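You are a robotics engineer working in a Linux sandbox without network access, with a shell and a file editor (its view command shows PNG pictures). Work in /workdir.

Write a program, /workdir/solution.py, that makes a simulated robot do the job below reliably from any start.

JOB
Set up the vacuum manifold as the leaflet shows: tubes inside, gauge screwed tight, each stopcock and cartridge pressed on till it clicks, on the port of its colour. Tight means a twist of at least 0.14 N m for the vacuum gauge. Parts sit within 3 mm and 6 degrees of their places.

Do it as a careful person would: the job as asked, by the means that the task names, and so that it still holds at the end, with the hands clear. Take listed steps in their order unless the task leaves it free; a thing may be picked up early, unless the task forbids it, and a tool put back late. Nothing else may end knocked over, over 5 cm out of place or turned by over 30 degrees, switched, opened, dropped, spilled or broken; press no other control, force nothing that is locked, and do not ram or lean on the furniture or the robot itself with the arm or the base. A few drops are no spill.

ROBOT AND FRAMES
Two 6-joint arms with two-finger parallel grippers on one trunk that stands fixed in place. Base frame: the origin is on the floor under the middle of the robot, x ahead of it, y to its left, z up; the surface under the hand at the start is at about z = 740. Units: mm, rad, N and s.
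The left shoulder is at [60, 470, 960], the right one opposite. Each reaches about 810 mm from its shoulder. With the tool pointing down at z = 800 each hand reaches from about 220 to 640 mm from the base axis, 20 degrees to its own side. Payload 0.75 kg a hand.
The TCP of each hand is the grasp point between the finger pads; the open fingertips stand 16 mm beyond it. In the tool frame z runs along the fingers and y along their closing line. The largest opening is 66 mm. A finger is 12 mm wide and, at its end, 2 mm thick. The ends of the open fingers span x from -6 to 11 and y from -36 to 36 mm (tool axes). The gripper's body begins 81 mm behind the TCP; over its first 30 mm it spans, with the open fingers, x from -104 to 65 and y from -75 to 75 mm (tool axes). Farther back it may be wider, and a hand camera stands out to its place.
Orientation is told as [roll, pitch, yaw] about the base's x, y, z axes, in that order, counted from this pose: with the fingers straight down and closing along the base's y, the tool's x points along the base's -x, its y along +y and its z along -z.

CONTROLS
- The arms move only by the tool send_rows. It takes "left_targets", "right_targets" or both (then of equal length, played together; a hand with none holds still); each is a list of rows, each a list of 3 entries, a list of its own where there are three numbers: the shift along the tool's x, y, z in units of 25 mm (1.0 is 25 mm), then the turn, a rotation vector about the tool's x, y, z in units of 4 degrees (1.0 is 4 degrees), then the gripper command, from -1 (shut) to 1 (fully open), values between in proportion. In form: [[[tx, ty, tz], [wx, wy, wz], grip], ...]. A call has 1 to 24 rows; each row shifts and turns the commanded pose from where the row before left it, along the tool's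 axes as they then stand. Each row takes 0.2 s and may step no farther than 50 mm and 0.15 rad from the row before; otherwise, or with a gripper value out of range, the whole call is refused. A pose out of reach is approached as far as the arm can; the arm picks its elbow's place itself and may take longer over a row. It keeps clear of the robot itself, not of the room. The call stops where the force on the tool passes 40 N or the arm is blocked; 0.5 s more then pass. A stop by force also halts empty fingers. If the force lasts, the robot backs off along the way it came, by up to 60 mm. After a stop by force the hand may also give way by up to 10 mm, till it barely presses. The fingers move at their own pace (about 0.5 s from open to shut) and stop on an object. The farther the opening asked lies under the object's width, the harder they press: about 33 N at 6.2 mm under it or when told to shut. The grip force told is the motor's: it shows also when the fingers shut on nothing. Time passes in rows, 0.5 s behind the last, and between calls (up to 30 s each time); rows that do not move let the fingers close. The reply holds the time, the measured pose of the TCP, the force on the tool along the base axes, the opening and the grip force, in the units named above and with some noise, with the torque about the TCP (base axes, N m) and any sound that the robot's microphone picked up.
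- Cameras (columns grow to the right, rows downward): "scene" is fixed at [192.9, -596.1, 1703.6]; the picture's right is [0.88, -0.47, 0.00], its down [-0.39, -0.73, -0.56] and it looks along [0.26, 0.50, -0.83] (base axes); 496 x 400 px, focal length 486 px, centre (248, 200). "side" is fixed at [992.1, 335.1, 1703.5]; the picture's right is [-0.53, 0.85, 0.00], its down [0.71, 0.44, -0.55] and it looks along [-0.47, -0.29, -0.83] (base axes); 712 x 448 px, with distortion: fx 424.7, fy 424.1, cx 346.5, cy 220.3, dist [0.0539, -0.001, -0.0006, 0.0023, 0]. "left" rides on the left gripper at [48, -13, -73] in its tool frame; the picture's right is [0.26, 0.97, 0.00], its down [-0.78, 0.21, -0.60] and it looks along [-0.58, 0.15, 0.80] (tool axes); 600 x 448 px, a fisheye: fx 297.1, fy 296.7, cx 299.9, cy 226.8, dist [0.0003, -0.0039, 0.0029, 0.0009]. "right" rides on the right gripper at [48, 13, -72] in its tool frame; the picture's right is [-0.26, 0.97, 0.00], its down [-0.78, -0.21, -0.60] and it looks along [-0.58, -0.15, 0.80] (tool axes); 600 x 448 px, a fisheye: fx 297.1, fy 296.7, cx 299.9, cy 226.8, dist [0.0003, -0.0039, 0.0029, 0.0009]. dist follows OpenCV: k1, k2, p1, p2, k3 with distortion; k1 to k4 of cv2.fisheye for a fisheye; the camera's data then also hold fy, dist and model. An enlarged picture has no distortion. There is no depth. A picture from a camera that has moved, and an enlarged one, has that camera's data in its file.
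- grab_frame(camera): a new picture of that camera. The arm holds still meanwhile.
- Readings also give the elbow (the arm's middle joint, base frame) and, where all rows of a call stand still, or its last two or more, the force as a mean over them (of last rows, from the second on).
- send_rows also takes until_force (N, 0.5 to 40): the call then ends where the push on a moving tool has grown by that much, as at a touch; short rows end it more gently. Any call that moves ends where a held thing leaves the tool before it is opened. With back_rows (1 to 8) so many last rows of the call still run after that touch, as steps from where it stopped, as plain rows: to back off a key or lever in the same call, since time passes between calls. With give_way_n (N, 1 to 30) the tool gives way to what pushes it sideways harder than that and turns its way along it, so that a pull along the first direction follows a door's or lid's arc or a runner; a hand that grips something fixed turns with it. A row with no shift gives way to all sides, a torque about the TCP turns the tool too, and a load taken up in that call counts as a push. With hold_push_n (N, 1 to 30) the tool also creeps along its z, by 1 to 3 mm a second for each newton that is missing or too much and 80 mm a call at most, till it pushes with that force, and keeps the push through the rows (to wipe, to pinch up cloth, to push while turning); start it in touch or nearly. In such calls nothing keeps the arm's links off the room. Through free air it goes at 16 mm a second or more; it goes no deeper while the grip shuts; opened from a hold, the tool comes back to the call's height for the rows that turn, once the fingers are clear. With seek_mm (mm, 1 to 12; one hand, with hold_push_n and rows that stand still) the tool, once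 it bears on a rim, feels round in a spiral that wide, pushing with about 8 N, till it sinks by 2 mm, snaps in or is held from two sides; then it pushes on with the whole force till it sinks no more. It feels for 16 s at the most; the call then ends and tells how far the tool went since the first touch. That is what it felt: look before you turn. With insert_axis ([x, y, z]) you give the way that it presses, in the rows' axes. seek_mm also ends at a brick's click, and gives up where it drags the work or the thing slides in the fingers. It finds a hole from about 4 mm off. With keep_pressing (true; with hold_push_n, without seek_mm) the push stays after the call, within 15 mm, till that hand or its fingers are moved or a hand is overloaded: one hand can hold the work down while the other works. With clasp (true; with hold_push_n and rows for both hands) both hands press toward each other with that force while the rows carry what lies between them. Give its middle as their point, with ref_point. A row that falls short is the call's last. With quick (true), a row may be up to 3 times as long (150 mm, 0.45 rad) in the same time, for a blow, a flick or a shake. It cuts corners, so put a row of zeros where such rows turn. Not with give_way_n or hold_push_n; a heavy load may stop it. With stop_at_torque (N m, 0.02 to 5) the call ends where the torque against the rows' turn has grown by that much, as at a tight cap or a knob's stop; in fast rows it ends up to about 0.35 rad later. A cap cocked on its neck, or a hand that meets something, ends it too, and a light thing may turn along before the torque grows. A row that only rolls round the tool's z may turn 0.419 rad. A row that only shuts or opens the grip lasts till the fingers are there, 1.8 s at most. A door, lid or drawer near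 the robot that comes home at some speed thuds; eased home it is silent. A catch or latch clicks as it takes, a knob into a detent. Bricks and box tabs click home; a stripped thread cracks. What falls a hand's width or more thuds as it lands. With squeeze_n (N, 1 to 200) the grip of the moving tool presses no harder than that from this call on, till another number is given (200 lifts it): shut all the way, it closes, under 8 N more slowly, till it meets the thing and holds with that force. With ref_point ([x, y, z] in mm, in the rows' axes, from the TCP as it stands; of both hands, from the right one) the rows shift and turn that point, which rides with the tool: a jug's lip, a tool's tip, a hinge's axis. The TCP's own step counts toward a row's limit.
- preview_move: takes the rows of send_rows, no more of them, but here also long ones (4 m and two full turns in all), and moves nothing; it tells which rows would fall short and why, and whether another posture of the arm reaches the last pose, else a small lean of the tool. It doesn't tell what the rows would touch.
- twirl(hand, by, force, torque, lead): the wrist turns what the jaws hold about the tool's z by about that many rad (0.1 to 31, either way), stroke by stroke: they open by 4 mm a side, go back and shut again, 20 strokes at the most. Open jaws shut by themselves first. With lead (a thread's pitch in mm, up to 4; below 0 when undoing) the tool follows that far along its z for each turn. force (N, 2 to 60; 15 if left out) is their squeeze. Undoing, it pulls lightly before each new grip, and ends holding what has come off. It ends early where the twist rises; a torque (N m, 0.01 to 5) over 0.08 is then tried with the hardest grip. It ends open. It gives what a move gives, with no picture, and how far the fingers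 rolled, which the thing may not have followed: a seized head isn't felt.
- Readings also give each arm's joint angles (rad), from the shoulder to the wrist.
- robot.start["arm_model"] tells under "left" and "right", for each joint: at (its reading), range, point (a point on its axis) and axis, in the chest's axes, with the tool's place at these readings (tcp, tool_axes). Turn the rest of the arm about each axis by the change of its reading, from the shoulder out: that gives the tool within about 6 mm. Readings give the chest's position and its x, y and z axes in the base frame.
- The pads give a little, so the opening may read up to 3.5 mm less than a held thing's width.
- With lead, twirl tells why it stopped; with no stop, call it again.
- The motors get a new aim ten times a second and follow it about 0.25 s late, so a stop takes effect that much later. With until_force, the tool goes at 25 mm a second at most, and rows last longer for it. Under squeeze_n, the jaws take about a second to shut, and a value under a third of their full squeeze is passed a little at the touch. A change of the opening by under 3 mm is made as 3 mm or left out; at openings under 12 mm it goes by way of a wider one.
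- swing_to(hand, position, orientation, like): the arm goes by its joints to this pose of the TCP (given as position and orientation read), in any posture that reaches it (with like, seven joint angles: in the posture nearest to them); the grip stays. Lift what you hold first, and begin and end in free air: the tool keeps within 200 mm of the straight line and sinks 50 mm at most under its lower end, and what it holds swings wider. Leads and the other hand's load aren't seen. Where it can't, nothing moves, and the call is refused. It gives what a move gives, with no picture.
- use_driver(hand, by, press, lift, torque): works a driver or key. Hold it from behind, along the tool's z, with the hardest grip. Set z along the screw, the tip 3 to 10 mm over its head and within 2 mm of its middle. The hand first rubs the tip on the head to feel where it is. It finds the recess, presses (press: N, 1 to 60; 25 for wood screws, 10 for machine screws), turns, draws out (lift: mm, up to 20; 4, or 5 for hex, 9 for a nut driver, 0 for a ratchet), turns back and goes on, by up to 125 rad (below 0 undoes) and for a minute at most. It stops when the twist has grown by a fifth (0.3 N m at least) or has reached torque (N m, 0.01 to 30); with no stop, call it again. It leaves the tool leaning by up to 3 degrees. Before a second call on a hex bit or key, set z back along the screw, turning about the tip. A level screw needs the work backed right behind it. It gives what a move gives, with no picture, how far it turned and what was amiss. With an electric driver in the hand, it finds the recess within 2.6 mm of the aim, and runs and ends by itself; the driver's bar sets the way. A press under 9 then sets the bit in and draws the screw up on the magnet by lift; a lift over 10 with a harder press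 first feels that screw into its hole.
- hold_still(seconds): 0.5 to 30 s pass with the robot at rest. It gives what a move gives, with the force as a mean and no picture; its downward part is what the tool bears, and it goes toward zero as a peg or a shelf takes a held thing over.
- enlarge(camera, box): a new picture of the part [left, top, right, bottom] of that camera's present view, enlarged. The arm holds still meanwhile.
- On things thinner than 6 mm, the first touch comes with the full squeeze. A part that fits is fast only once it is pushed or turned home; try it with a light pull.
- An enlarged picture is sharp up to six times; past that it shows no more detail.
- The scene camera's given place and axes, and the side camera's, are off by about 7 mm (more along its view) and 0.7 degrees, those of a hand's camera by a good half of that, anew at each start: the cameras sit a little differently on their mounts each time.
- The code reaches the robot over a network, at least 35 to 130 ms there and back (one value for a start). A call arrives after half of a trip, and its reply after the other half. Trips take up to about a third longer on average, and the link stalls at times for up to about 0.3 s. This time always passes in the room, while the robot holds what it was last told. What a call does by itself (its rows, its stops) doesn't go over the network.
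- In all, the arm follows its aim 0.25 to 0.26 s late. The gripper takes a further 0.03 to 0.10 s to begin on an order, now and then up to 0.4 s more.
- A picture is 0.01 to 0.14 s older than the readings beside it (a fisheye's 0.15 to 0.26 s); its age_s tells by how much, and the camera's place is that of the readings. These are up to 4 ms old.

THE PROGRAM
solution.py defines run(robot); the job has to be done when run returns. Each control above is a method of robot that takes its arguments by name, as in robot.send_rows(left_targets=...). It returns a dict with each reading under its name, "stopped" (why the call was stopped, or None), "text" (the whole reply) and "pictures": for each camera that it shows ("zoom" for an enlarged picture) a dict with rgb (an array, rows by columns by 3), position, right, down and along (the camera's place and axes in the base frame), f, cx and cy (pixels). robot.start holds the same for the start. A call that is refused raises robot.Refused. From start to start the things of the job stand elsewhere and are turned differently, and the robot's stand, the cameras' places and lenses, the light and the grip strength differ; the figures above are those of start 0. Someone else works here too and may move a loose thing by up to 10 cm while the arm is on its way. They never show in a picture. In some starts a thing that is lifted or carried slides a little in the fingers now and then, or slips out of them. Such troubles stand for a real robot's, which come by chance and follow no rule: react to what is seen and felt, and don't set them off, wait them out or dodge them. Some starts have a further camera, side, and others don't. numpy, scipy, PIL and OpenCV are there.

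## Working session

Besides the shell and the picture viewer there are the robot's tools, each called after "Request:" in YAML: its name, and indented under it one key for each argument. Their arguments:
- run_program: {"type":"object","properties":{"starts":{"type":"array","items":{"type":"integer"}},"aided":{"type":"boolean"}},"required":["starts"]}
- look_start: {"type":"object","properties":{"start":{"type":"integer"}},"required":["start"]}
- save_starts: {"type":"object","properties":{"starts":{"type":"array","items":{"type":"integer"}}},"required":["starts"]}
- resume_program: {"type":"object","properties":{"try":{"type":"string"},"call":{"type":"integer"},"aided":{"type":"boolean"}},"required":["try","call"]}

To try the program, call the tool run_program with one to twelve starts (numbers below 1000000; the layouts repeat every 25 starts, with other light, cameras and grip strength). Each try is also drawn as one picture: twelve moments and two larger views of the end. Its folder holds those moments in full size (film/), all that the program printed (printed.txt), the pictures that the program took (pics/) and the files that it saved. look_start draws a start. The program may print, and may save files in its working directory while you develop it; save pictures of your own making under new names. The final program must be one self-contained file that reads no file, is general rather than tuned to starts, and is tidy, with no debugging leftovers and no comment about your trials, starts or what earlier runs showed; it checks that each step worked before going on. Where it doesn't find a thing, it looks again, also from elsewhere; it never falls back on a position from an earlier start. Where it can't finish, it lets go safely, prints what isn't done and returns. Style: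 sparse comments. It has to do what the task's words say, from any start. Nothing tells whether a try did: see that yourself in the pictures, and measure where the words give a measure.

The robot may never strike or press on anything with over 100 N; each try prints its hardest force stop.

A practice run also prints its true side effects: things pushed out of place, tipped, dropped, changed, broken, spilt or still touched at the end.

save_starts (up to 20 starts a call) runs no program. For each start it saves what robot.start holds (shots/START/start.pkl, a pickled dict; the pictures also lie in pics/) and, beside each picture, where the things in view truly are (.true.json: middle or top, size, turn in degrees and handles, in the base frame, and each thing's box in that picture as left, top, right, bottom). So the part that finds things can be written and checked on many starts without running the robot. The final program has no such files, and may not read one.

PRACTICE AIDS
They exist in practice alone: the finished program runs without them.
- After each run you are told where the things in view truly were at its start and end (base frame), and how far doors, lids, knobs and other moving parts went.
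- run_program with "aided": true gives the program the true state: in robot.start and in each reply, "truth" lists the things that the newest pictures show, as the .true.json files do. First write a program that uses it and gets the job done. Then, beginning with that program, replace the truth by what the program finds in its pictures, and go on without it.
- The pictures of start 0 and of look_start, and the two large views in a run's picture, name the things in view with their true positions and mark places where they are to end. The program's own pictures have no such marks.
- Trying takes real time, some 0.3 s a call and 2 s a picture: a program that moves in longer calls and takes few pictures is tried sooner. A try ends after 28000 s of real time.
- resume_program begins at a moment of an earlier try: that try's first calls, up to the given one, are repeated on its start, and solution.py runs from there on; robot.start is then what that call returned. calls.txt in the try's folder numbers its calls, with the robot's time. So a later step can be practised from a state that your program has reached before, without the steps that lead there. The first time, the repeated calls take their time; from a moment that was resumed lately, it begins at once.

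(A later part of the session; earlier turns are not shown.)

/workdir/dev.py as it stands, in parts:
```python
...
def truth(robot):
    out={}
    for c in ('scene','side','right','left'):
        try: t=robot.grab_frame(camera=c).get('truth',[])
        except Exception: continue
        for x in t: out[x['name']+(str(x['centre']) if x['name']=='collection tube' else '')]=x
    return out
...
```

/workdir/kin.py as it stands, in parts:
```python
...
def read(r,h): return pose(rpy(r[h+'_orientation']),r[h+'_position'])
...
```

```bash
cd /workdir; cat src/e_room.py; cat tmp/devsol.py; cat dev.py
```

```text
# ---------------------------------------------------------------- the room

class Thing:
    """A thing with the parts that stand in it; spot is its x, y, z and yaw. It stands level unless it has fallen."""

    def __init__(self, name, body, turns=360, pitch=0):
        self.name, self.body, self.turns, self.pitch = name, body, turns, pitch
        self.parts, self.slots, self.hues, self.order = {}, {}, {}, None
        self.spot, self.last, self.height, self.carried, self.fallen = None, None, TABLE, False, False
        self.middle = shift(z=(body.points[:, 2].max() + body.points[:, 2].min()) / 2)

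    @property
    def pose(self):
        return self.last if self.fallen else shift(*self.spot[:3]) @ spin(self.spot[3])

    def put(self, T):
        self.spot, self.last = np.array([T[0, 3], T[1, 3], self.height, yaw_of(T), self.height]), T

    def stand(self, T, height):
        self.height, self.carried, self.fallen = height, False, False
        self.put(T)

    def drop(self, T):
        self.height, self.carried, self.fallen = TABLE, False, True
        self.put(T)

    def rests(self):
        """The ways in which it may lie turned after a fall."""
        tilts = [tip(lean) for lean in (0, -10, 10, -22, 22)] + [spin(90) @ tip(lean) @ spin(-90) for lean in (-20, 20)]
        return [spin(self.spot[3] + yaw) @ tilt for yaw in range(-32, 33, 8) for tilt in tilts]

    def credit(self, view, X):
        return 1.0

    def shape(self, without=None):
        shape = Shape().add(self.body)
        for key, (kind, position) in self.parts.items():
            if key != without:
                shape.add(kind.shape, *position)
        return shape

    def fill(self, kind):
        self.slots.update({(kind.name, i): (kind, (x, 0, kind.foot)) for i, x in enumerate(kind.slots)})
        self.parts = dict(self.slots)
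        return self


class Part(Thing):
    """A part that is out of its rack."""

    def __init__(self, kind):
        super().__init__(kind.name, kind.shape)
        self.kind = kind

    def rests(self):
        return [tip(0), tip(180)] + [spin(yaw) @ tip(lean) for yaw in range(0, 360, 12) for lean in (52, 90)]

    def credit(self, view, X):
        """Tells the part from other things, and one end from the other, by which of its bands show colour."""
        credit = 1.0
        for z, radius, vivid in self.kind.bands:
            ring = Shape(1).ring(z, radius).points
            ring = ring[~self.body.hides(ring, inv(X)[:3, 3], -2)] * [0.85, 0.85, 1]
            colour = view.colour(apply(X, ring)) if len(ring) > 10 else None
            credit *= 0.7 if colour is None else (saturation(colour) > 0.25) == vivid
        return credit


class Held:
    """What a hand holds: the thing, where it stood, its pose in the tool's frame, and the point that is pinched."""

    def __init__(self, thing, origin, held_pose, point, corners):
        self.thing, self.name, self.shape = thing, thing.name, thing.body
        self.pose, self.point, self.corners = held_pose, point, corners
        self.origin, self.last, self.cover, self.fast, self.lost = origin, origin, thing.body.opaque(), False, False


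class Room:
    """What is known of the things, and the sightings from which their places and the arms' errors are estimated."""

    def __init__(self, arms):
        self.arms, self.sightings = arms, []
        self.tank = Thing('tank', tank_shape(), 180)
        self.carrier = Thing('tube carrier', carrier_shape(), 360, 35)
        self.lid = Thing('lid', lid_shape(), 360, 35)
        self.tubes = Thing('tube rack', rack_shape(-105, 105, 32.5), 180, 40).fill(TUBE)
        self.cocks = Thing('stopcock rack', rack_shape(-103, 167, 16), 360, 40).fill(STOPCOCK).fill(GAUGE)
        self.cartridges = Thing('cartridge rack', rack_shape(-105, 105, 27.6), 180, 40).fill(CARTRIDGE)
        self.things = [self.tank, self.carrier, self.lid, self.cocks, self.cartridges, self.tubes]
        self.part = None  # the part that is out of its rack and not yet in its place

    def standing(self):
        things = self.things + [self.part] * bool(self.part and self.part.fallen)
        return [thing for thing in things if thing.spot is not None and not thing.carried]

    def lying(self, thing, place):
        """Poses in which a fallen thing may lie at this place: on the table, or in or on the tank."""
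        turns = [R @ inv(thing.middle) for R in thing.rests()]
        by_tank = (np.abs(apply(inv(self.tank.pose), [*place, 0])[:2]) < [150, 80]).all()
        return [shift(*place, TABLE + support - apply(R, thing.body.points)[:, 2].min()) @ R
                for R in turns for support in ((5, 45, 85, 120) if by_tank else [0])]

    def put(self, thing, T):
        """Notes a thing's new place; the tank and what is set into it go together."""
        stack = [other for other in self.standing() if other is self.tank or other.height > TABLE]
        for other in stack if thing in stack else [thing]:
            other.put(T)

    def forget(self, thing):
        self.sightings = [sighting for sighting in self.sightings if sighting[2] is not thing.spot]
        thing.spot, thing.hues = None, {}

    def vacant(self, thing, T):
        """Whether the thing could stand at T without running through another."""
        middle = apply(T, [(x, 0, 0) for x in (-80, 0, 80)])
        return not any((np.abs(apply(inv(other.pose), middle)[:, :2]) < [100, 30]).all(1).any()
                       for other in self.standing() if other is not thing and other.height == thing.height)

    def possible(self, thing, eye, T):
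        """Whether a fallen thing can lie at T: over the table, and not in line with a like part in its place."""
        sight = unit((T @ thing.middle)[:3, 3] - eye)
        return apply(T, thing.body.points)[:, 2].min() > TABLE - 14 and all(
            np.linalg.norm(np.cross((other.pose @ shift(*position) @ thing.middle)[:3, 3] - eye, sight)) > 9
            for other in self.standing() for kind, position in other.parts.values() if kind.shape is thing.body)

    def obstacles(self, skip=(), without=None):
        """A function that tells how near some points come to the table and to the things."""
        solids = [(inv(thing.pose), thing.shape(without)) for thing in self.standing() if thing not in skip]

        def clearance(points, table=True):
            least = points[:, 2].min() - TABLE if table else np.inf
            for T, shape in solids:
                local = apply(T, points)
                near = local[(np.abs(local - [20, 0, 60]) < [200, 110, 130]).all(1)]
                if len(near):
                    least = min(least, shape.distance(near))
            return least
        return clearance

    def record(self, arm, thing, fit):
        spread = np.linalg.inv(fit.info + np.diag([1e-4] * 3 + [1] * 3)) + np.diag([1.0] * 3 + [0.003 ** 2] * 3)
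        self.sightings = self.sightings[-89:] + [(arm, arm.q.copy(), thing.spot, fit.X, np.linalg.inv(spread))]
        self.calibrate()

    def calibrate(self):
        spots = list({id(spot): spot for _, _, spot, _, _ in self.sightings}.values())
        column = {id(spot): 12 * len(self.arms) + 4 * i for i, spot in enumerate(spots)}
        sigma = np.r_[([0.015] * 6 + [4.0] * 3 + [0.025] * 3) * len(self.arms), [1e3, 1e3, 1.5, 1e2] * len(spots)]
        for round_ in range(4):
            state = [np.r_[arm.offsets, untwist(arm.flange)] for arm in self.arms]
            state += [[0, 0, spot[2] - spot[4], 0] for spot in spots]
            normal, pull = np.diag(sigma ** -2), -np.concatenate(state) / sigma ** 2
            for arm, q, spot, X, weight in self.sightings:
                T, axes, pivots = arm.chain(q + arm.offsets)
                T = T @ arm.flange
                stand = shift(*spot[:3]) @ spin(spot[3])
                error = untwist(inv(T @ arm.lens @ X) @ stand)
                turns = np.vstack([axes, np.zeros((3, 3)), T[:3, :3].T])
                moves = np.cross(turns, spot[:3] - np.vstack([pivots, np.tile(T[:3, 3], (6, 1))]))
                moves[6:9] = T[:3, :3].T
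                turns = np.vstack([-turns, np.zeros((3, 3)), np.radians(UP)])
                moves = np.vstack([-moves, np.eye(3), np.zeros(3)])
                slopes = np.c_[moves @ stand[:3, :3], turns @ stand[:3, :3]]
                if round_:
                    weight = weight / (1 + error @ weight @ error / 12)
                index = np.r_[12 * self.arms.index(arm) + np.arange(12), column[id(spot)] + np.arange(4)]
                normal[np.ix_(index, index)] += slopes @ weight @ slopes.T
                pull[index] -= slopes @ weight @ error
            step = np.linalg.solve(normal, pull)
            for i, arm in enumerate(self.arms):
                arm.offsets = arm.offsets + step[12 * i:12 * i + 6]
                arm.flange = arm.flange @ twist(step[12 * i + 6:12 * i + 12])
            for spot in spots:
                spot[:4] += step[column[id(spot)]:column[id(spot)] + 4]


import sys; sys.path.insert(0,'/workdir')
from dev import *
def run(robot):
    N['dump']=1
    steps(Job(Proxy(robot)),ALL)
"""Development harness: logging, overlays and checkpoints around core.py."""
import json, sys, os, time, pickle, traceback, numpy as np, cv2
import core
from core import *
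np.set_printoptions(precision=1,suppress=True,linewidth=200,legacy='1.25')
N={'call':0,'pic':0}
def overlay(view,shape,X,im=None,k=1):
    if im is None: im=cv2.resize(view.rgb[...,::-1].astype(np.uint8),None,fx=k,fy=k,interpolation=cv2.INTER_CUBIC)
    P,uv,n,w,sh=view.edges(shape,X)
    if len(P):
        off,f=view.nearest_edge(uv,n,3,2.0)
        for p,o,g in zip(uv,off,f): cv2.circle(im,tuple((((p+.5)*k-.5)*16).astype(int)),18,(0,255,0) if g and abs(o)<1.1 else (0,0,255),-1,cv2.LINE_AA,4)
    return im
def save(name,im):
    os.makedirs('ov',exist_ok=True); cv2.imwrite(f"ov/{N['call']:03d}_{name}.jpg",im,[1,90])
class Proxy:
    def __init__(s,robot): s.r=robot; s.start=robot.start; s.Refused=robot.Refused
    def __getattr__(s,k):
        f=getattr(s.r,k)
        def g(**kw):
            N['call']+=1
            r=f(**kw)
            if k in('enlarge','grab_frame') and 'truth' in r: N['truth']=r['truth']; print(json.dumps([N['call'],r['truth']]),file=open('truth.txt','a'))
            extra=[l for l in r['text'].split('\n') if l and not l.startswith(('stops so far','time_s','left_','right_','chest','left joints','right joints')) and k not in('enlarge','grab_frame')]
            if extra or r.get('stopped'): log('  >>',k,r.get('stopped'),'|',' / '.join(extra)[:400])
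            return r
        return g
def log(*a): print(f"[{N['call']}]",*a,file=open('log.txt','a'),flush=True)
def wrapm(cls,name,after):
    f=getattr(cls,name)
    def g(s,*a,**k):
        t=time.process_time(); r=f(s,*a,**k); after(s,r,time.process_time()-t,*a,**k); return r
    setattr(cls,name,g)
_init=Fit.__init__
def finit(s,view,shape,X,*a,**k):
    _init(s,view,shape,X,*a,**k); s.view,s.shape,s.X0=view,shape,X; N.setdefault('fits',[]).append(s); N['fits']=N['fits'][-30:]
Fit.__init__=finit
_refit=core.refit
def refit2(*a,**k):
    f=_refit(*a,**k); N['last']=f; N.setdefault('refits',[]).append(f); N['refits']=N['refits'][-3:]; return f
core.refit=refit2
_bs=core.best_slot
def bs2(view,shape,fit,pitch):
    f=_bs(view,shape,fit,pitch); N['slot']=f
    if f is not fit: log('SLOT switch %.2f -> %.2f'%(fit.score,f.score))
    return f
core.best_slot=bs2
def bestfit(view=None):
    v=view or N['fits'][-1].view; sh=N['fits'][-1].shape
    return max([f for f in N['fits'] if f.view is v and f.shape is sh],key=lambda f:f.score)
def a_lens(s,r,t,arm):
    f=bestfit(); log('lens',arm.side,r,'%.2f'%f.score,arm.lens[:3,3],np.degrees(rotvec(arm.lens[:3,:3])),'%.1fs'%t); save('lens',overlay(f.view,f.shape,f.X))
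def a_hunt(s,r,t,arm,view,thing,*a):
    fs=[f for f in N['fits'] if f.view is view and f.shape is N['fits'][-1].shape]
    log('hunt',arm.side,thing.name,None if r is None else ((view.camera@r.X)[:3,3],round(yaw_of(view.camera@r.X),1),'lean %.1f'%lean_of(view.camera@r.X),'%.2f %.2f'%(r.score,r.share)),'all',' '.join('%.2f/%.2f'%(f.score,f.share) for f in fs),'%.1fs'%t)
    log('   best',[(round(f.score,2),round(lean_of(view.camera@f.X)),round((view.camera@f.X)[2,3]),[round(float(saturation(c)),2) for c in s.colours(view,thing,f.X).values()]) for f in sorted(fs,key=lambda f:-f.score*f.share**.5)[:1]])
    f=r or bestfit(view); save('hunt_'+thing.name.replace(' ','_'),overlay(view,f.shape,f.X))
def a_measure(s,r,t,arm,thing,*a,**k):
    f=N['last'] if thing.fallen else N['slot']; d=untwist(inv(N['pred'])@f.X)
    log('measure',arm.side,thing.name,'FAIL' if r is None else (r[:3,3],round(yaw_of(r),1),'lean %.1f'%lean_of(r)),'sc %.2f sh %.2f n %d'%(f.score,f.share,f.count),'d',d[:3],np.degrees(d[3:]),'%.1fs'%t)
    save(thing.name.replace(' ','_'),overlay(f.view,f.shape,f.X)); dump(thing.name,f,thing.parts)
_m=Skills.measure
def m2(s,arm,thing,*a,**k):
    N['pred']=inv(arm.place()@arm.lens)@thing.pose; return _m(s,arm,thing,*a,**k)
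Skills.measure=m2
wrapm(Skills,'calibrate_lens',a_lens); wrapm(Skills,'hunt',a_hunt); wrapm(Skills,'measure',a_measure)
def a_move(name):
    def f(s,r,t,arm,goal,*a,**k):
        h=arm.place(); log(name,arm.side,goal[:3,3],'miss',h[:3,3]-goal[:3,3],'%.1f deg'%np.degrees(apart(h,goal)[1]),'gap',arm.gap,'str %.0f'%arm.stretch(goal),'q5 %.2f'%arm.q[4],'bias',arm.bias*1000)
    return f
for n in ('travel','slide'): wrapm(Skills,n,a_move(n))
def report(job):
    for arm in job.arms: log('calib',arm.side,np.degrees(arm.offsets),arm.flange[:3,3],np.degrees(rotvec(arm.flange[:3,:3])))
    for t in job.room.things: log('thing',t.name,t.spot)
def checkpoint(job,name):
    rb=job.robot; job.robot=None
    for a in job.arms: a.robot=None
    keep={k:job.__dict__.pop(k) for k in ('view','fit') if k in job.__dict__}
    pickle.dump((N['call'],job),open(f'ck_{name}.pkl','wb'))
    job.robot=rb; job.__dict__.update(keep); log('checkpoint',name)
def restore(robot,f):
    N['call'],job=pickle.load(open(f,'rb')); job.robot=Proxy(robot)
    kinds={k.name:k for k in (TUBE,STOPCOCK,CARTRIDGE,GAUGE)}
    for t,b in zip(job.room.things,Room(job.arms).things):
        t.__dict__.setdefault('hues',{}); t.body=b.body; t.parts,t.slots=[{k:(kinds[v[0].name],v[1]) for k,v in p.items()} for p in (t.parts,t.slots)]
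    return job
def a_inspect(s,r,t,arm,*a,**k):
    f=N['last']; H=arm.held.pose if r else arm.lens@f.X; d=untwist(inv(N['held'])@H); p=apply(H,arm.held.point)
    log('inspect',arm.held.name,r,'sc %.2f sh %.2f n %d'%(f.score,f.share,f.count),'pinch',p,'tip d',H[:3,3]-N['held'][:3,3],'rot',np.degrees(N['held'][:3,:3]@d[3:]),'lean %.1f'%lean_of(arm.place()@H),'gap',arm.gap,'%.1fs'%t)
    save('held_'+arm.held.name.replace(' ','_'),overlay(f.view,f.shape,f.X)); dump('held_'+arm.held.name,f,{})
_i=Handling.inspect
def i2(s,arm,*a,**k):
    N['held']=arm.held.pose.copy(); return _i(s,arm,*a,**k)
Handling.inspect=i2
wrapm(Handling,'inspect',a_inspect)
def frc(arm): return np.array(arm.reply.get(arm.side+'_mean force') or arm.reply[arm.side+'_contact_force'])
def a_lower(s,r,t,arm,goal,height,push=0,**k):
    d=untwist(inv(goal)@arm.place()@arm.held.pose); log('lower to',round(height,1),'push',push,'got',d[:3],np.degrees(d[3:]),'F',frc(arm),'gap',arm.gap)
wrapm(Handling,'lower',a_lower)
wrapm(Skills,'jaws',lambda s,r,t,*a,**k:log('jaws',[(x.side,o,x.gap,x.reply[x.side+'_grasp_force'],x.place()[:3,3]) for x,o in a]))
wrapm(Job,'tank_place',lambda s,r,t:log('tank_place',r[:3,3],yaw_of(r),'%.1fs'%t))
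wrapm(Job,'take',lambda s,r,t,*a:log('took',a[1],'%.1fs'%t))
_lt=core.lever_turn
def lt2(*a):
    r=_lt(*a); log('lever',r); return r
core.lever_turn=lt2
_rg=Job.regain
def rg2(s):
    log('RETRY',repr(sys.exc_info()[1])); checkpoint(s,'retry%d'%N['call'])
    names=[a.held.name for a in s.arms if a.held]; _rg(s)
    if N.get('aided'): log('TRUTH',[(k[:18],v['centre'],v['tilt'],v['yaw']) for k,v in truth(s.robot).items() if any(n in k for n in names+['tank'])])
Job.regain=rg2
wrapm(Job,'read_colours',lambda s,r,t,*a:log('colours',np.degrees(np.angle(r)),np.abs(r)*100))
def steps(job,names):
    N['aided']='truth' in job.robot.start
    try:
        for n in names:
            log('=====',n); p=n.split(':'); job.attempt(getattr(job,p[0]),*map(int,p[1:])); checkpoint(job,n.replace(':',''))
    except Exception: log(traceback.format_exc()); print('AT',n,N['call'],traceback.format_exc()[-200:]); job.give_up()
    report(job); judge(job)

_l=Arm.learn
def l2(s):
    print(s.side,s.load,*s.q,*s.sense,*(s.angles(s.aim)-s.lead(s.q,0*s.sense)+s.bias),file=open('learn.txt','a')); _l(s)
Arm.learn=l2
def a_watch(s,r,t):
    arm=s.left; f=N['refits'][-2]
    log('watch held sc %.2f n %d'%(f.score,f.count),'FAIL' if r is None else (untwist(inv(r)@arm.place()@arm.held.pose)*[1,1,1,57,57,57],'vs tank',untwist(inv(s.room.tank.pose)@r)*[1,1,1,57,57,57]))
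    im=overlay(f.view,s.room.tank.shape(),N['last'].X); f.view.blockers=f.view.blockers[:1]; save('watch',overlay(f.view,f.shape,f.X,im))
wrapm(Job,'watch',a_watch)

_s=Skills.send
def s2(s,rows,**k):
    _s(s,rows,**k)
    for a in rows:
        aim=a.aim; g=a.felt_aim()
        print(N['call'],a.side,a.load,a.push,*a.q,*(g[:3,3]-aim[:3,3]),*rotvec(g[:3,:3]@aim[:3,:3].T),*(a.angles(g)-a.angles(aim)),*a.sense,file=open('drift.txt','a'))
Skills.send=s2

def a_roll(s,r,t,goal,*a,**k):
    arm=s.right; T=inv(goal)@arm.place()@arm.held.pose; log('roll',T[:3,3],'q6 %.2f'%arm.q[5],'F',frc(arm),'Tz',s.twist_felt(),'gap',arm.gap)
wrapm(Job,'roll',a_roll)
wrapm(Job,'match',lambda s,r,t,*a:log('match',r,np.degrees(np.angle(s.port_hues)),np.degrees(np.angle([a[0].hues[k] for k in r]))))

def dump(name,f,parts):
    if not N.get('dump'): return
    v=f.view; os.makedirs('pk',exist_ok=True)
    pic=dict(rgb=v.rgb.astype(np.uint8),f=v.focal[0],fy=v.focal[1],cx=v.centre[0]+.5,cy=v.centre[1]+.5,dist=v.dist,model='fisheye' if v.dist is not None else '')
    pickle.dump((pic,v.camera,v.blockers[:1],f.X,{k:p[1] for k,p in parts.items()}),open(f"pk/{N['call']:03d}_{name.replace(' ','_')}.pkl",'wb'))
wrapm(Job,'press',lambda s,r,t,goal,*a:log('press',r,'h %.1f'%s.height_over(s.right,goal),frc(s.right)))
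ALL=['prepare','draw_tank','put_carrier']+['put_tube:%d'%i for i in range(5)]+['centre_carrier','put_lid','put_gauge']+['put_cock:%d'%i for i in range(5)]+['put_cartridge:%d'%i for i in range(5)]+['check']

wrapm(Job,'dip_in',lambda s,r,t,rim,dip:log('dip_in',r,untwist(inv(rim)@s.left.place()@s.left.held.pose)*[1,1,1,57,57,57]))
def truth(robot):
    out={}
    for c in ('scene','side','right','left'):
        try: t=robot.grab_frame(camera=c).get('truth',[])
        except Exception: continue
        for x in t: out[x['name']+(str(x['centre']) if x['name']=='collection tube' else '')]=x
    return out
def judge(job):
    t=truth(job.robot)
    if 'manifold tank' not in t: return
    k=t['manifold tank']; yaw=k['yaw'] if abs(wrap(k['yaw']+90))<90 else k['yaw']+180
    T=inv(shift(*k['centre'][:2],740)@spin(yaw)); bad=[]; worst=[0,0]
    want={'tube carrier':(0,0,54),'manifold lid':(0,0,115.5),'vacuum gauge':(100,-15,151)}
    for c,p in zip(('red','yellow','green','blue','purple'),PORTS):
        want[c+' stopcock']=(p[0]+2,p[1],147.5); want[c+' cartridge']=(*p,193.5)
    tubes=sorted([n for n in t if n.startswith('collection')],key=lambda n:apply(T,t[n]['centre'])[0])
    for n,p in zip(tubes,PORTS): want[n]=(*p,54.5)
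    if len(tubes)<5: bad.append('%d tubes seen'%len(tubes))
    yaws=[]
    for n,p in want.items():
        if n not in t: bad.append(n+' unseen'); continue
        d=apply(T,t[n]['centre'])-p; a=max(t[n]['tilt'],abs(wrap(t[n]['yaw']-yaw)) if 'stopcock' in n or n in('tube carrier','manifold lid') else 0)
        if 'stopcock' in n: yaws.append(wrap(t[n]['yaw']-yaw))
        log('judge',n,d,a)
        worst=[max(worst[0],np.linalg.norm(d)),max(worst[1],a)]
        if np.linalg.norm(d)>3.5 or a>5: bad.append(n[:18])
    print('JUDGE','OK' if not bad else ('BAD',len(bad),bad[:5]),'worst %.1f mm %d deg'%tuple(worst),'yaws',yaws,'calls',N['call'])

# ---- practice drops: opens the fingers on purpose to exercise the recovery
DROPS={}
_s3=Skills.send
def s3(s,rows,**k):
    for a in rows:
        plan=DROPS.get(a.held.name) if a.held and a.grip==0 and a.held.thing.carried and not a.held.fast and not (a.held.thing.fallen and not N.get('again')) else None
        if plan:
            if plan[0]<len(rows[a]) and len(rows)==1:
                n=max(plan.pop(0),1); r=rows[a][:n]; g=2*min(a.gap+8,66)/66-1
                for i in range(0,n,22): s.call('send_rows',**{a.side+'_targets':r[i:i+22]+([[[0,0,0],[0,0,0],g]]*2 if i+22>=n else [])})
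                s.call('send_rows',**{a.side+'_targets':[[[0,0,0],[0,0,0],g]]*3+[[[0,0,0],[0,0,0],-1]]*(4 if a.gap<0 else 0)})
                a.aim=a.felt_aim(); a.held.last=a.place()@a.held.pose; a.held.lost=True; a.grip=min(a.gap,66)
                log('DROP',a.held.name,a.held.last[:3,3]); raise Lost('test drop')
            plan[0]-=len(rows[a])
    _s3(s,rows,**k)
Skills.send=s3
def pinfo(thing,T): return '%s lean %.0f yaw %.0f'%((T@thing.middle)[:3,3],lean_of(T),yaw_of(T))
_ff=Skills.fit_fallen
def ff2(s,view,thing,groups,sigma):
    t=time.process_time(); r=_ff(s,view,thing,groups,sigma); t=time.process_time()-t
    n=sum(map(len,groups)); N['last']=r[0] if r else N['fits'][-1]
    log('fit_fallen',thing.name,n,pinfo(thing,view.camera@r[0].X) if r else None,' '.join('%.2f/%d/%.1f/%.0f'%(f.score,f.count,f.share,lean_of(view.camera@f.X)) for f in r[:3]),'%.1fs'%t)
    if r: save('fallen%d'%n,overlay(view,thing.body,r[0].X))
    os.makedirs('pk',exist_ok=True); pickle.dump((view,thing,[np.array(p,np.float32) for p in groups]),open(f"pk/{N['call']:03d}_fallen.pkl",'wb'))
    return r
Skills.fit_fallen=ff2
def a_stands(s,r,t,rack,key):
    f=N['last']; log('stands_in',key,r,'%.2f/%d/%.1f'%(f.score,f.count,f.share),untwist(inv(f.X0)@f.X)*[1,1,1,57,57,57]); save('slot',overlay(f.view,f.shape,f.X))
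wrapm(Handling,'stands_in',a_stands)
wrapm(Handling,'righting',lambda s,r,t,part,*a:log('righting','tool lean %.0f -> %.0f'%(180-lean_of(part.pose@r[0]),180-lean_of(r[1]@r[0])),pinfo(part,r[1]),r[2],'%.1fs'%t))
```

```bash
cd /workdir; cat > tmp/moved2.py <<'E'
import glob,json,re,numpy as np,os
for f in sorted(glob.glob('runs/*/truth.txt')):
    d=os.path.dirname(f)
    if not os.path.exists(d+'/log.txt'): continue
    log=open(d+'/log.txt').read()
    if '===== prepare' not in log: continue
    steps=[(int(a),b) for a,b in re.findall(r'\[(\d+)\] ===== (\S+)',log)]
    jaws=[int(a) for a in re.findall(r"\[(\d+)\] jaws \[\('left', 0\.0, [\d.]+, [\d.]+, array\([^)]*\)\), \('right', 0\.0",log)]
    last={}
    for l in open(f):
        n,t=json.loads(l)
        for x in t:
            k=x['name']
            if k=='manifold tank' or 'rack' in k:
                c=np.array(x['centre'])
                if k in last and np.linalg.norm(c-last[k][0])>12 and not any(last[k][2]<=j<=n for j in jaws if k=='manifold tank'):
                    print(d[5:],k,'calls',last[k][2],n,[s for a,s in steps if a<=n][-1],last[k][0][:2],'->',c[:2],'yaw',last[k][1],x['yaw'])
                last[k]=c,x['yaw'],n
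E
python3 tmp/moved2.py | cut -c1-170; head -c 600 runs/053_start65/truth.txt; echo; sed -n '60,86p' runs/053_start65/calls.txt | cut -c1-150
```

```text
029_start6 manifold tank calls 34 37 draw_tank [513.  50.] -> [570.  22.] yaw -95.0 -96.0
030_start35 manifold tank calls 34 37 draw_tank [538.  40.] -> [467.  80.] yaw -101.0 -106.0
030_start36 manifold tank calls 34 37 draw_tank [458.  19.] -> [555.  30.] yaw -92.0 -87.0
034_start61 manifold tank calls 34 37 draw_tank [458.  19.] -> [543.   0.] yaw -92.0 -91.0
041_start110 manifold tank calls 32 34 prepare [538.  40.] -> [596.   6.] yaw -101.0 -101.0
053_start65 manifold tank calls 67 70 put_carrier [322.  78.] -> [398. 101.] yaw -80.0 -81.0
[5, [{"name": "manifold tank", "centre": [531.0, 49.0, 793.0], "size": [260.0, 116.0, 105.0], "yaw": -108.0, "tilt": 0, "foot_top_z": [740.0, 845.0]}, {"name": "tube carrier", "centre": [455.0, 362.0, 786.0], "size": [238.0, 94.0, 92.0], "yaw": -69.0, "tilt": 0, "foot_top_z": [740.0, 832.0]}, {"name": "manifold lid", "centre": [628.0, 361.0, 763.0], "size": [260.0, 116.0, 47.0], "yaw": -93.0, "tilt": 0, "foot_top_z": [740.0, 787.0]}, {"name": "collection tube", "centre": [694.0, -260.0, 787.0], "size": [16.0, 16.0, 85.0], "yaw": -106.0, "tilt": 0, "foot_top_z": [745.0, 830.0]}, {"name": "colle
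60 131.0 s send_rows
61 132.7 s send_rows
62 134.7 s send_rows
63 136.9 s send_rows
64 139.1 s send_rows
65 144.7 s send_rows
66 148.1 s send_rows
67 148.2 s enlarge
68 155.7 s send_rows
69 157.3 s send_rows
70 157.4 s enlarge
71 159.5 s send_rows
72 161.8 s send_rows
73 161.8 s enlarge
74 163.6 s send_rows
75 165.7 s send_rows
76 167.9 s send_rows
77 168.0 s enlarge
78 173.2 s send_rows
79 178.6 s send_rows
80 179.9 s send_rows
81 180.0 s enlarge
82 180.5 s enlarge
83 185.5 s send_rows
84 189.3 s send_rows
85 189.4 s enlarge
86 190.0 s grab_frame
```

```bash
cd /workdir; cat src/b_shapes.py | sed -n '/^TABLE\|^# ----/,$p' | tail -150; sed -n 1,40p src/a_geometry.py
```

```text
    def hull(self, points):
        self.solids.append(np.unique(ConvexHull(points).equations.round(6), axis=0))
        return self

    def add(self, other, x=0.0, y=0.0, z=0.0):
        offset = np.array([x, y, z], float)
        for mine, theirs in ((self.solids, other.solids), (self.glass, other.glass)):
            mine += [np.c_[p[:, :3], p[:, 3] - p[:, :3] @ offset] for p in theirs]
        self.flanks += [(a + x, b + y, c + z, r, weight) for a, b, c, r, weight in other.flanks]
        return self.edge(other.points + offset, other.dirs, other.weights)

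    def corners(self):
        """Some points on the outside, down to the foot."""
        points = self.points[::8]
        return np.vstack([points, points * [1, 1, 0]])

    def opaque(self):
        shape = Shape()
        shape.solids = self.solids + self.glass
        return shape

    def outline(self, eye):
        """Points, directions and weights of the edges as they lie for this eye."""
        x, y, z, r, weights = np.reshape(self.flanks, (-1, 5)).T
        toward = np.arctan2(eye[1] - y, eye[0] - x)
        spread = np.arccos(np.minimum(r / np.hypot(eye[0] - x, eye[1] - y), 1))
        sides = [np.c_[x + r * np.cos(a), y + r * np.sin(a), z] for a in (toward - spread, toward + spread)]
        return (np.vstack([self.points] + sides), np.vstack([self.dirs, np.tile(UP, (2 * len(x), 1))]),
                np.r_[self.weights, weights, weights])

    def hides(self, points, eye, grow):
        hidden = np.zeros(len(points), bool)
        for planes in self.solids:
            start = points @ planes[:, :3].T + planes[:, 3] - grow
            slope = planes[:, :3] @ eye + planes[:, 3] - grow - start
            slope[np.abs(slope) < 1e-9] = 1e-9
            cross = -start / slope
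            hidden |= np.where(slope < 0, cross, 0).max(1).clip(0) < np.where(slope > 0, cross, 1).min(1).clip(None, 1)
        return hidden

    def distance(self, points):
        """A lower bound on the distance from the nearest point to the solids."""
        return min([(points @ p[:, :3].T + p[:, 3]).max(1).min() for p in self.solids + self.glass], default=np.inf)


def finger_edges(gap):
    shape = Shape(1.3)
    for side in (1, -1):
        y = side * gap / 2
        shape.line((4, y, 16), (-4, y, 16))
        shape.line((5.25, y + side * 3.04, 14), (13.2, y + side * 19.9, -25))
        shape.line((-5.45, y + side * 0.09, 14), (-25.15, y + side * 5.61, -40))
    return shape


# Cuts through a finger: z, least and greatest x, inner and outer y beyond half the opening.
FINGER = [(16, -5, 5, 0, 2.2), (-25, -19.7, 13.2, 4, 19.9), (-33, -22.6, 25, 5, 30), (-72, -36, 25, 8.8, 34)]


def finger_corners(gap, side, cuts):
    return [(x, side * (gap / 2 + y), z) for z, x0, x1, y0, y1 in cuts for x in (x0, x1) for y in (y0, y1)]


def hand_solids(gap):
    shape = Shape().box(-100, -10, -100, 100, -130, -69)
    for side, i in itertools.product((1, -1), range(len(FINGER) - 1)):
        shape.hull(finger_corners(gap, side, FINGER[i:i + 2]))
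    return shape


def hand_points(gap, lens):
    """Points on the outside of a gripper with its cameras."""
    cuts = [np.array(a) + (np.array(b) - a) * t
            for a, b, n in zip(FINGER, FINGER[1:], (8, 1, 3)) for t in np.arange(n + 1) / n]
    fingers = finger_corners(gap, 1, cuts) + finger_corners(gap, -1, cuts)
    body = list(itertools.product((-30, 0, 30), np.linspace(-75, 75, 7), (-81, -111)))
    housing = list(itertools.product((-104, -70), (-25, 0, 25), (-95, -140)))
    camera = lens + np.array(list(itertools.product((-12, 3, 18), (-14, 0, 14), (7, -18))))
    return np.vstack([fingers, body, housing, camera])


PORTS = [(-100.0 + 35 * i, -15.0) for i in range(5)]
GAUGE_PORT = (100.0, -15.0)
PORT_TOP = 47.0
RIM = 105.0
TANK_FLOOR = 8.0
LID_PLUG = 13.0
HOLE_TOP = 51.0
KNOB = (0.0, 18.0, 77.0)
KNOB_TOP = (0.0, 18.0, 83.0)
BAR = (-3.0, -15.2, 29.0)


def tank_shape():
    shape = Shape().rect(-130, 130, -58, 58, RIM).rect(-121.4, 121.4, -49.1, 49.1, RIM).faint(0.5)
    for a, b in itertools.product((-110, 110), (-40, 40)):
        shape.rect(a - 10, a + 10, b - 10, b + 10, 1.5)
    for wall in ((-130, -122, -58, 58), (122, 130, -58, 58), (-130, 130, -58, -50), (-130, 130, 50, 58)):
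        shape.box(*wall, 0, RIM, glass=True).box(*wall, RIM - 2, RIM)
    return shape


def carrier_shape():
    shape = Shape().rect(-119, 119, -47, 47, 4, corner=9).box(-119, 119, -47, 47, 0, 4)
    for x, y in PORTS:
        shape.ring(HOLE_TOP, 8.7, x, y)
    block = (-117, 57, -31, 1)
    shape.rect(*block, HOLE_TOP).box(*block, 4, HOLE_TOP).faint(0.6).posts(*block, 4, HOLE_TOP)
    shape.faint(0.3).rect(*block, 24.3).rect(-119, 119, -47, 47, 1.8, corner=9).faint(0.6)
    x, y = KNOB[:2]
    shape.flank(4, 66, 6, x, y).drum(4, 70, 6, x, y).flank(70, 89.5, 9, x, y).drum(70, 89.5, 9, x, y)
    return shape.ring(92, 6.5, x, y).drum(89, 92, 6.5, x, y)


def lid_shape():
    shape = Shape().rect(-130, 130, -58, 58, 21, corner=4).box(-130, 130, -58, 58, LID_PLUG, 21)
    for (x, y), outer, inner in zip(PORTS + [GAUGE_PORT], [8.4] * 5 + [9.9], [4.6] * 5 + [6.6]):
        shape.faint(1.0).rod(36, PORT_TOP, outer, x, y).faint(0.5).ring(PORT_TOP, inner, x, y)
    bar = (-114.5, 120, -29.9, -0.5)
    return shape.rect(*bar, 36, corner=3).box(*bar, 21, 36).box(-121, 121, -49, 49, 0, LID_PLUG)


def rack_shape(x0, x1, height):
    shape = Shape().rect(x0, x1, -22, 22, height).box(x0, x1, -22, 22, 0, height)
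    return shape.faint(0.6).rect(x0, x1, -22, 22, 0).posts(x0, x1, -22, 22, 0, height)


class Kind:
    """A kind of part, upright with its foot at the origin; its bands are (z, radius, whether coloured)."""

    def __init__(self, name, shape, length, radius, grip, slots, foot, *bands):
        self.name, self.shape, self.length, self.radius = name, shape, length, radius
        self.grip, self.slots, self.foot, self.bands = grip, slots, foot, bands
        self.point = 0.0, 0.0, grip
        self.corners = np.vstack([Shape(6).ring(z, radius).points for z in np.linspace(0, length, 8)])


SLOTS = [-80.0, -40.0, 0.0, 40.0, 80.0]
TUBE = Kind('tube', Shape(1.5).faint(0.4).drum(0, 85, 8, glass=True).flank(8, 62, 8).rod(62, 78.2, 8).flank(78.2, 85, 8)
            .ring(85, 8), 85, 8, 70, SLOTS, 5, (50, 8, False))
LEVER = Shape().box(8.9, 12.2, -1.65, 1.65, 8.6, 28.4).hull(
    [(x, 4.2 * np.cos(a), 18.5 + 4.2 * np.sin(a)) for x in (-8, 9) for a in np.arange(12) * np.pi / 6])
STOPCOCK = Kind('stopcock', Shape(1.2).rod(9, 35, 7).drum(0, 9, 2).add(LEVER), 35, 7, 25, SLOTS, 7, (33, 5.5, True))
CARTRIDGE = Kind('cartridge', Shape(1.5).rod(39, 61, 7.85).rod(73, 75, 10.45).ring(75, 6.7)
                 .drum(10, 73, 7.75).drum(0, 10, 2, glass=True), 75, 7.75, 55, SLOTS, 5, (50, 7.85, True))
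GAUGE = Kind('gauge', Shape(1.5).rod(23, 42.2, 20).ring(43.4, 18).drum(21, 43.4, 18).faint(0.5).ring(21, 18)
             .rod(0.8, 10, 4.95).faint(0.3).flank(10, 21, 8.7).drum(10, 21, 8.2).ring(10, 8.7),
             43.4, 20, 32, [137.0], 7, (12, 8.2, True), (32, 20, False), (43.4, 6, False))


"""Sets up the vacuum manifold: carrier, tubes, lid, gauge, stopcocks, cartridges.

Things are found by fitting their edges to the hand cameras' pictures, and the same fits calibrate the arms.
Lengths are in mm, poses are 4 x 4 matrices, headings and tilts are in degrees.
"""
import itertools
from contextlib import suppress

import cv2
import numpy as np
from scipy.optimize import linear_sum_assignment
from scipy.spatial import ConvexHull
from scipy.spatial.transform import Rotation

TABLE = 740.0
UP = np.array([0.0, 0.0, 1.0])
DOWN = np.diag([-1.0, 1.0, -1.0])


class Failed(Exception):
    """A step cannot be finished."""


# ---------------------------------------------------------------- geometry

def rot(vector):
    return cv2.Rodrigues(np.array(vector, float))[0]


def rotvec(R):
    axis = np.array([R[2, 1] - R[1, 2], R[0, 2] - R[2, 0], R[1, 0] - R[0, 1]]) / 2
    sine, cosine = np.linalg.norm(axis), (np.trace(R) - 1) / 2
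    if cosine < -0.9:
        return Rotation.from_matrix(R).as_rotvec()
    return axis * (np.arctan2(sine, cosine) / sine if sine > 1e-12 else 1.0)


def pose(R, position):
    T = np.eye(4)
    T[:3, :3], T[:3, 3] = R, position
```

```bash
cd /workdir; cat src/d_arm.py; cat tmp/farlid.py; cat tmp/mkres.py
```

```text
# ---------------------------------------------------------------- arms

JOINTS = [0, 1, 3, 4, 5, 6]
AXES = np.eye(3)[[2, 1, 1, 0, 1, 0]]  # with the arm stretched out along x
STIFFNESS = np.array([90, 122, 230, 43, 80, 20.0])  # N m / rad
FRICTION = np.array([3.2, 1.1, 6.2, 2.3, 4.2, 2.6]) / 1000  # rad
SHOULDER_FRICTION = 39.5e-6  # rad more for each mm of reach
SAG = 6.0  # N at the wrist that the motors leave to the joints' springs
OPEN = 66.0
PINCH = 12.0  # the fingers bear on a thing this far beyond the TCP


class Stopped(Failed):
    """The robot cut a move short."""


class Lost(Failed):
    """A thing has left the fingers."""


class Arm:
    """Kinematics, calibration and command of one arm; q holds the joint angles of the pose that is read."""

    def __init__(self, robot, side):
        self.robot, self.side = robot, side
        start = robot.start
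        model = start['arm_model'][side]
        points = np.vstack([np.array(model['point'])[[1, 3, 5]], model['tcp']]) + start['chest position']
        self.shoulder, self.links = points[0], np.linalg.norm(np.diff(points, axis=0), axis=1)
        self.pivots = self.shoulder + np.outer(np.r_[0, np.cumsum(self.links)][[0, 0, 1, 2, 2, 2]], [1, 0, 0])
        self.rest = tool(0, 90, self.shoulder + [self.links.sum(), 0, 0])
        self.wrist = np.array([0, 0, -self.links[2]])
        zero = self.angles(pose(np.array(model['tool_axes']).T, points[3])) - np.array(model['at'])[JOINTS]
        self.limits = np.array(model['range'])[JOINTS] + (zero * AXES[:, 1])[:, None]
        self.offsets, self.flange, self.bias = np.zeros(6), np.eye(4), np.zeros(6)
        self.grip, self.load, self.push, self.held, self.sense = OPEN, 0.0, 0.0, None, np.zeros(6)
        self.take(start)
        self.aim = self.felt_aim()
        picture = start['pictures'][side]
        axes = Rotation.from_matrix(np.c_[picture['right'], picture['down'], picture['along']]).as_matrix()
        self.lens = inv(self.reading) @ pose(axes, picture['position'])
        self.fisheye = View(picture)

    def chain(self, q):
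        T, axes, pivots = np.eye(4), [], []
        for axis, pivot, angle in zip(AXES, self.pivots, q):
            axes.append(T[:3, :3] @ axis)
            pivots.append(apply(T, pivot))
            R = rot(axis * angle)
            T = T @ pose(R, pivot - R @ pivot)
        return T @ self.rest, np.array(axes), np.array(pivots)

    def angles(self, T):
        """Joint angles of the ideal arm at the pose T, elbow up; the arm stretches out where T is too far."""
        reach = apply(T, self.wrist) - self.shoulder
        a, b, d = *self.links[:2], np.linalg.norm(reach)
        rise = np.arcsin(reach[2] / d)
        bend = np.arccos(np.clip([(a * a + d * d - b * b) / (2 * a * d), (b * b + d * d - a * a) / (2 * b * d)], -1, 1))
        waist = np.arctan2(reach[1], reach[0])
        shoulder, pitch = -rise - bend[0], -rise + bend[1]
        R = rot([0, -pitch, 0]) @ rot([0, 0, -waist]) @ T[:3, :3] @ self.rest[:3, :3].T
        return np.array([waist, shoulder, pitch - shoulder, np.arctan2(R[1, 0], -R[2, 0]),
                         np.arccos(np.clip(R[0, 0], -1, 1)), np.arctan2(R[0, 1], R[0, 2])])

    def place(self, q=None):
        """Where the tool truly is at the readings q."""
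        return self.chain((self.q if q is None else q) + self.offsets)[0] @ self.flange

    def solve(self, T):
        return self.angles(T @ inv(self.flange)) - self.offsets

    def stretch(self, T):
        return np.linalg.norm(apply(T @ inv(self.flange), self.wrist) - self.shoulder)

    def ease(self, T):
        """Positive where T is reached clear of full stretch, of the joints' ends and of the wrist's singularity."""
        q = self.solve(T)
        room = np.minimum(q - self.limits[:, 0], self.limits[:, 1] - q).min() - 0.1
        return min((595 - self.stretch(T)) / 30, (q[4] - 0.25) / 0.3, room / 0.2, (1.7 - abs(q[3])) / 0.5)

    def bearing(self, point):
        return np.degrees(np.arctan2(point[1] - self.shoulder[1], point[0] - self.shoulder[0]))

    def take(self, reply):
        self.reply = reply
        turn = Rotation.from_euler('xyz', reply[self.side + '_orientation']).as_matrix()
        self.reading = pose(turn @ DOWN, reply[self.side + '_position'])
        self.q = self.angles(self.reading)
        self.gap = reply[self.side + '_finger_gap']

    def give(self, q, force, point=None):
        """How far the joints' springs give under a force at a point (the wrist, if none is named)."""
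        _, axes, pivots = self.chain(q)
        levers = (pivots[4] if point is None else point) - pivots
        return np.cross(axes, levers) @ force / 1000 / STIFFNESS

    def felt_aim(self):
        """The commanded pose, worked out from the motors' load."""
        force = self.reply.get(self.side + '_mean force') or self.reply[self.side + '_contact_force']
        torque = self.chain(self.q)[1] @ self.reply[self.side + '_wrist_torque'] / STIFFNESS
        return self.chain(self.q + self.give(self.q, SAG * UP - force) - torque)[0]

    def lead(self, q, sense, push=0.0):
        """The command that holds the joints at q while they slide in this sense and the fingers push downward."""
        pinch, wrist = apply(self.chain(q)[0], [(0, 0, PINCH), self.wrist])
        friction = FRICTION + np.eye(6)[1] * SHOULDER_FRICTION * np.hypot(*(wrist - self.shoulder)[:2])
        return q + self.give(q, SAG * UP) + self.give(q, (self.load - push) * UP, pinch) + friction * sense + self.bias

    def rows_to(self, command):
        goal, start = self.chain(command)[0], self.aim
        far, angle = apart(start, goal)
        count = int(max(far / 45, angle / 0.14)) + 1
        rows = []
        for i in range(count):
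            T = between(start, goal, (i + 1) / count)
            step = untwist(inv(self.aim) @ T)
            rows.append([list(step[:3] / 25), list(np.degrees(step[3:]) / 4), 2 * self.grip / OPEN - 1])
            self.aim = T
        return rows

    def still(self, count):
        return [[[0, 0, 0], [0, 0, 0], 2 * self.grip / OPEN - 1]] * count

    def rows_along(self, path, push=0.0):
        """Rows that lead the joints through the path, with their friction taken up beforehand."""
        steps = np.diff([self.q, *path], axis=0)
        senses = np.clip(steps * min(len(path), 4) / 0.002, -1, 1)
        rows = self.rows_to(self.lead(self.q, 0.7 * senses[0], self.push))
        for q, sense, force in zip(path, senses, np.broadcast_to(push, len(path))):
            rows += self.rows_to(self.lead(q, sense, force))
            self.push = force
        self.sense = np.where(np.abs(path[-1] - self.q) > 0.008, np.trunc(senses[-1]), 0)
        return rows

    def learn(self):
        """Corrects the command's drift, and the model of the joints' lag, by where a free move came to rest."""
        if not self.load:
            self.aim = between(self.aim, self.felt_aim(), 0.25)
        miss = self.angles(self.aim) - self.lead(self.q, self.sense)
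        self.bias += 0.25 * np.clip(miss, -0.012, 0.012) * np.abs(self.sense)

    def line(self, poses, step):
        """Joint angles along straight lines of the tool from pose to pose."""
        path = []
        for start, goal in zip(poses, poses[1:]):
            far, angle = apart(start, goal)
            count = int(max(far, angle * 250) / step) + 1
            path += [self.solve(between(start, goal, (i + 1) / count)) for i in range(count)]
        return path

    def outline(self, gap=None):
        """Points on the hand and on what it holds, in the tool's frame."""
        points = hand_points(self.gap if gap is None else gap, self.lens[:3, 3])
        if self.held:
            points = np.vstack([points, apply(self.held.pose, self.held.corners)])
        return points


import sys; sys.path.insert(0,'/workdir')
from dev import *
def push_out(job):
    lid=job.room.lid; rng=np.random.default_rng(int(lid.spot[0]*100))
    job.locate(job.left,lid)
    x0=lid.spot[0]; job.draw_lid(-rng.uniform(60,105)); job.park(job.left)
    log('PUSHED',x0,lid.spot); print('pushed',lid.spot[:2].round(), truth(job.robot).get('manifold lid',{}).get('centre'))
Job.push_out=push_out
wrapm(Job,'draw_lid',lambda s,r,t,d:log('draw_lid',d,s.room.lid.spot))
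def run(robot):
    steps(Job(Proxy(robot)),['prepare','draw_tank','put_carrier','push_out','put_lid'])
import sys
run,ck,*names=sys.argv[1:]
open('/workdir/solution.py','w').write(f'''import sys; sys.path.insert(0,'/workdir')
from dev import *
def run(robot):
    job=restore(robot,'/workdir/runs/{run}/ck_{ck}.pkl')
    if {ck.startswith('retry')}:
        with suppress(Failed): job.regain()
    steps(job,{names})
''')
```

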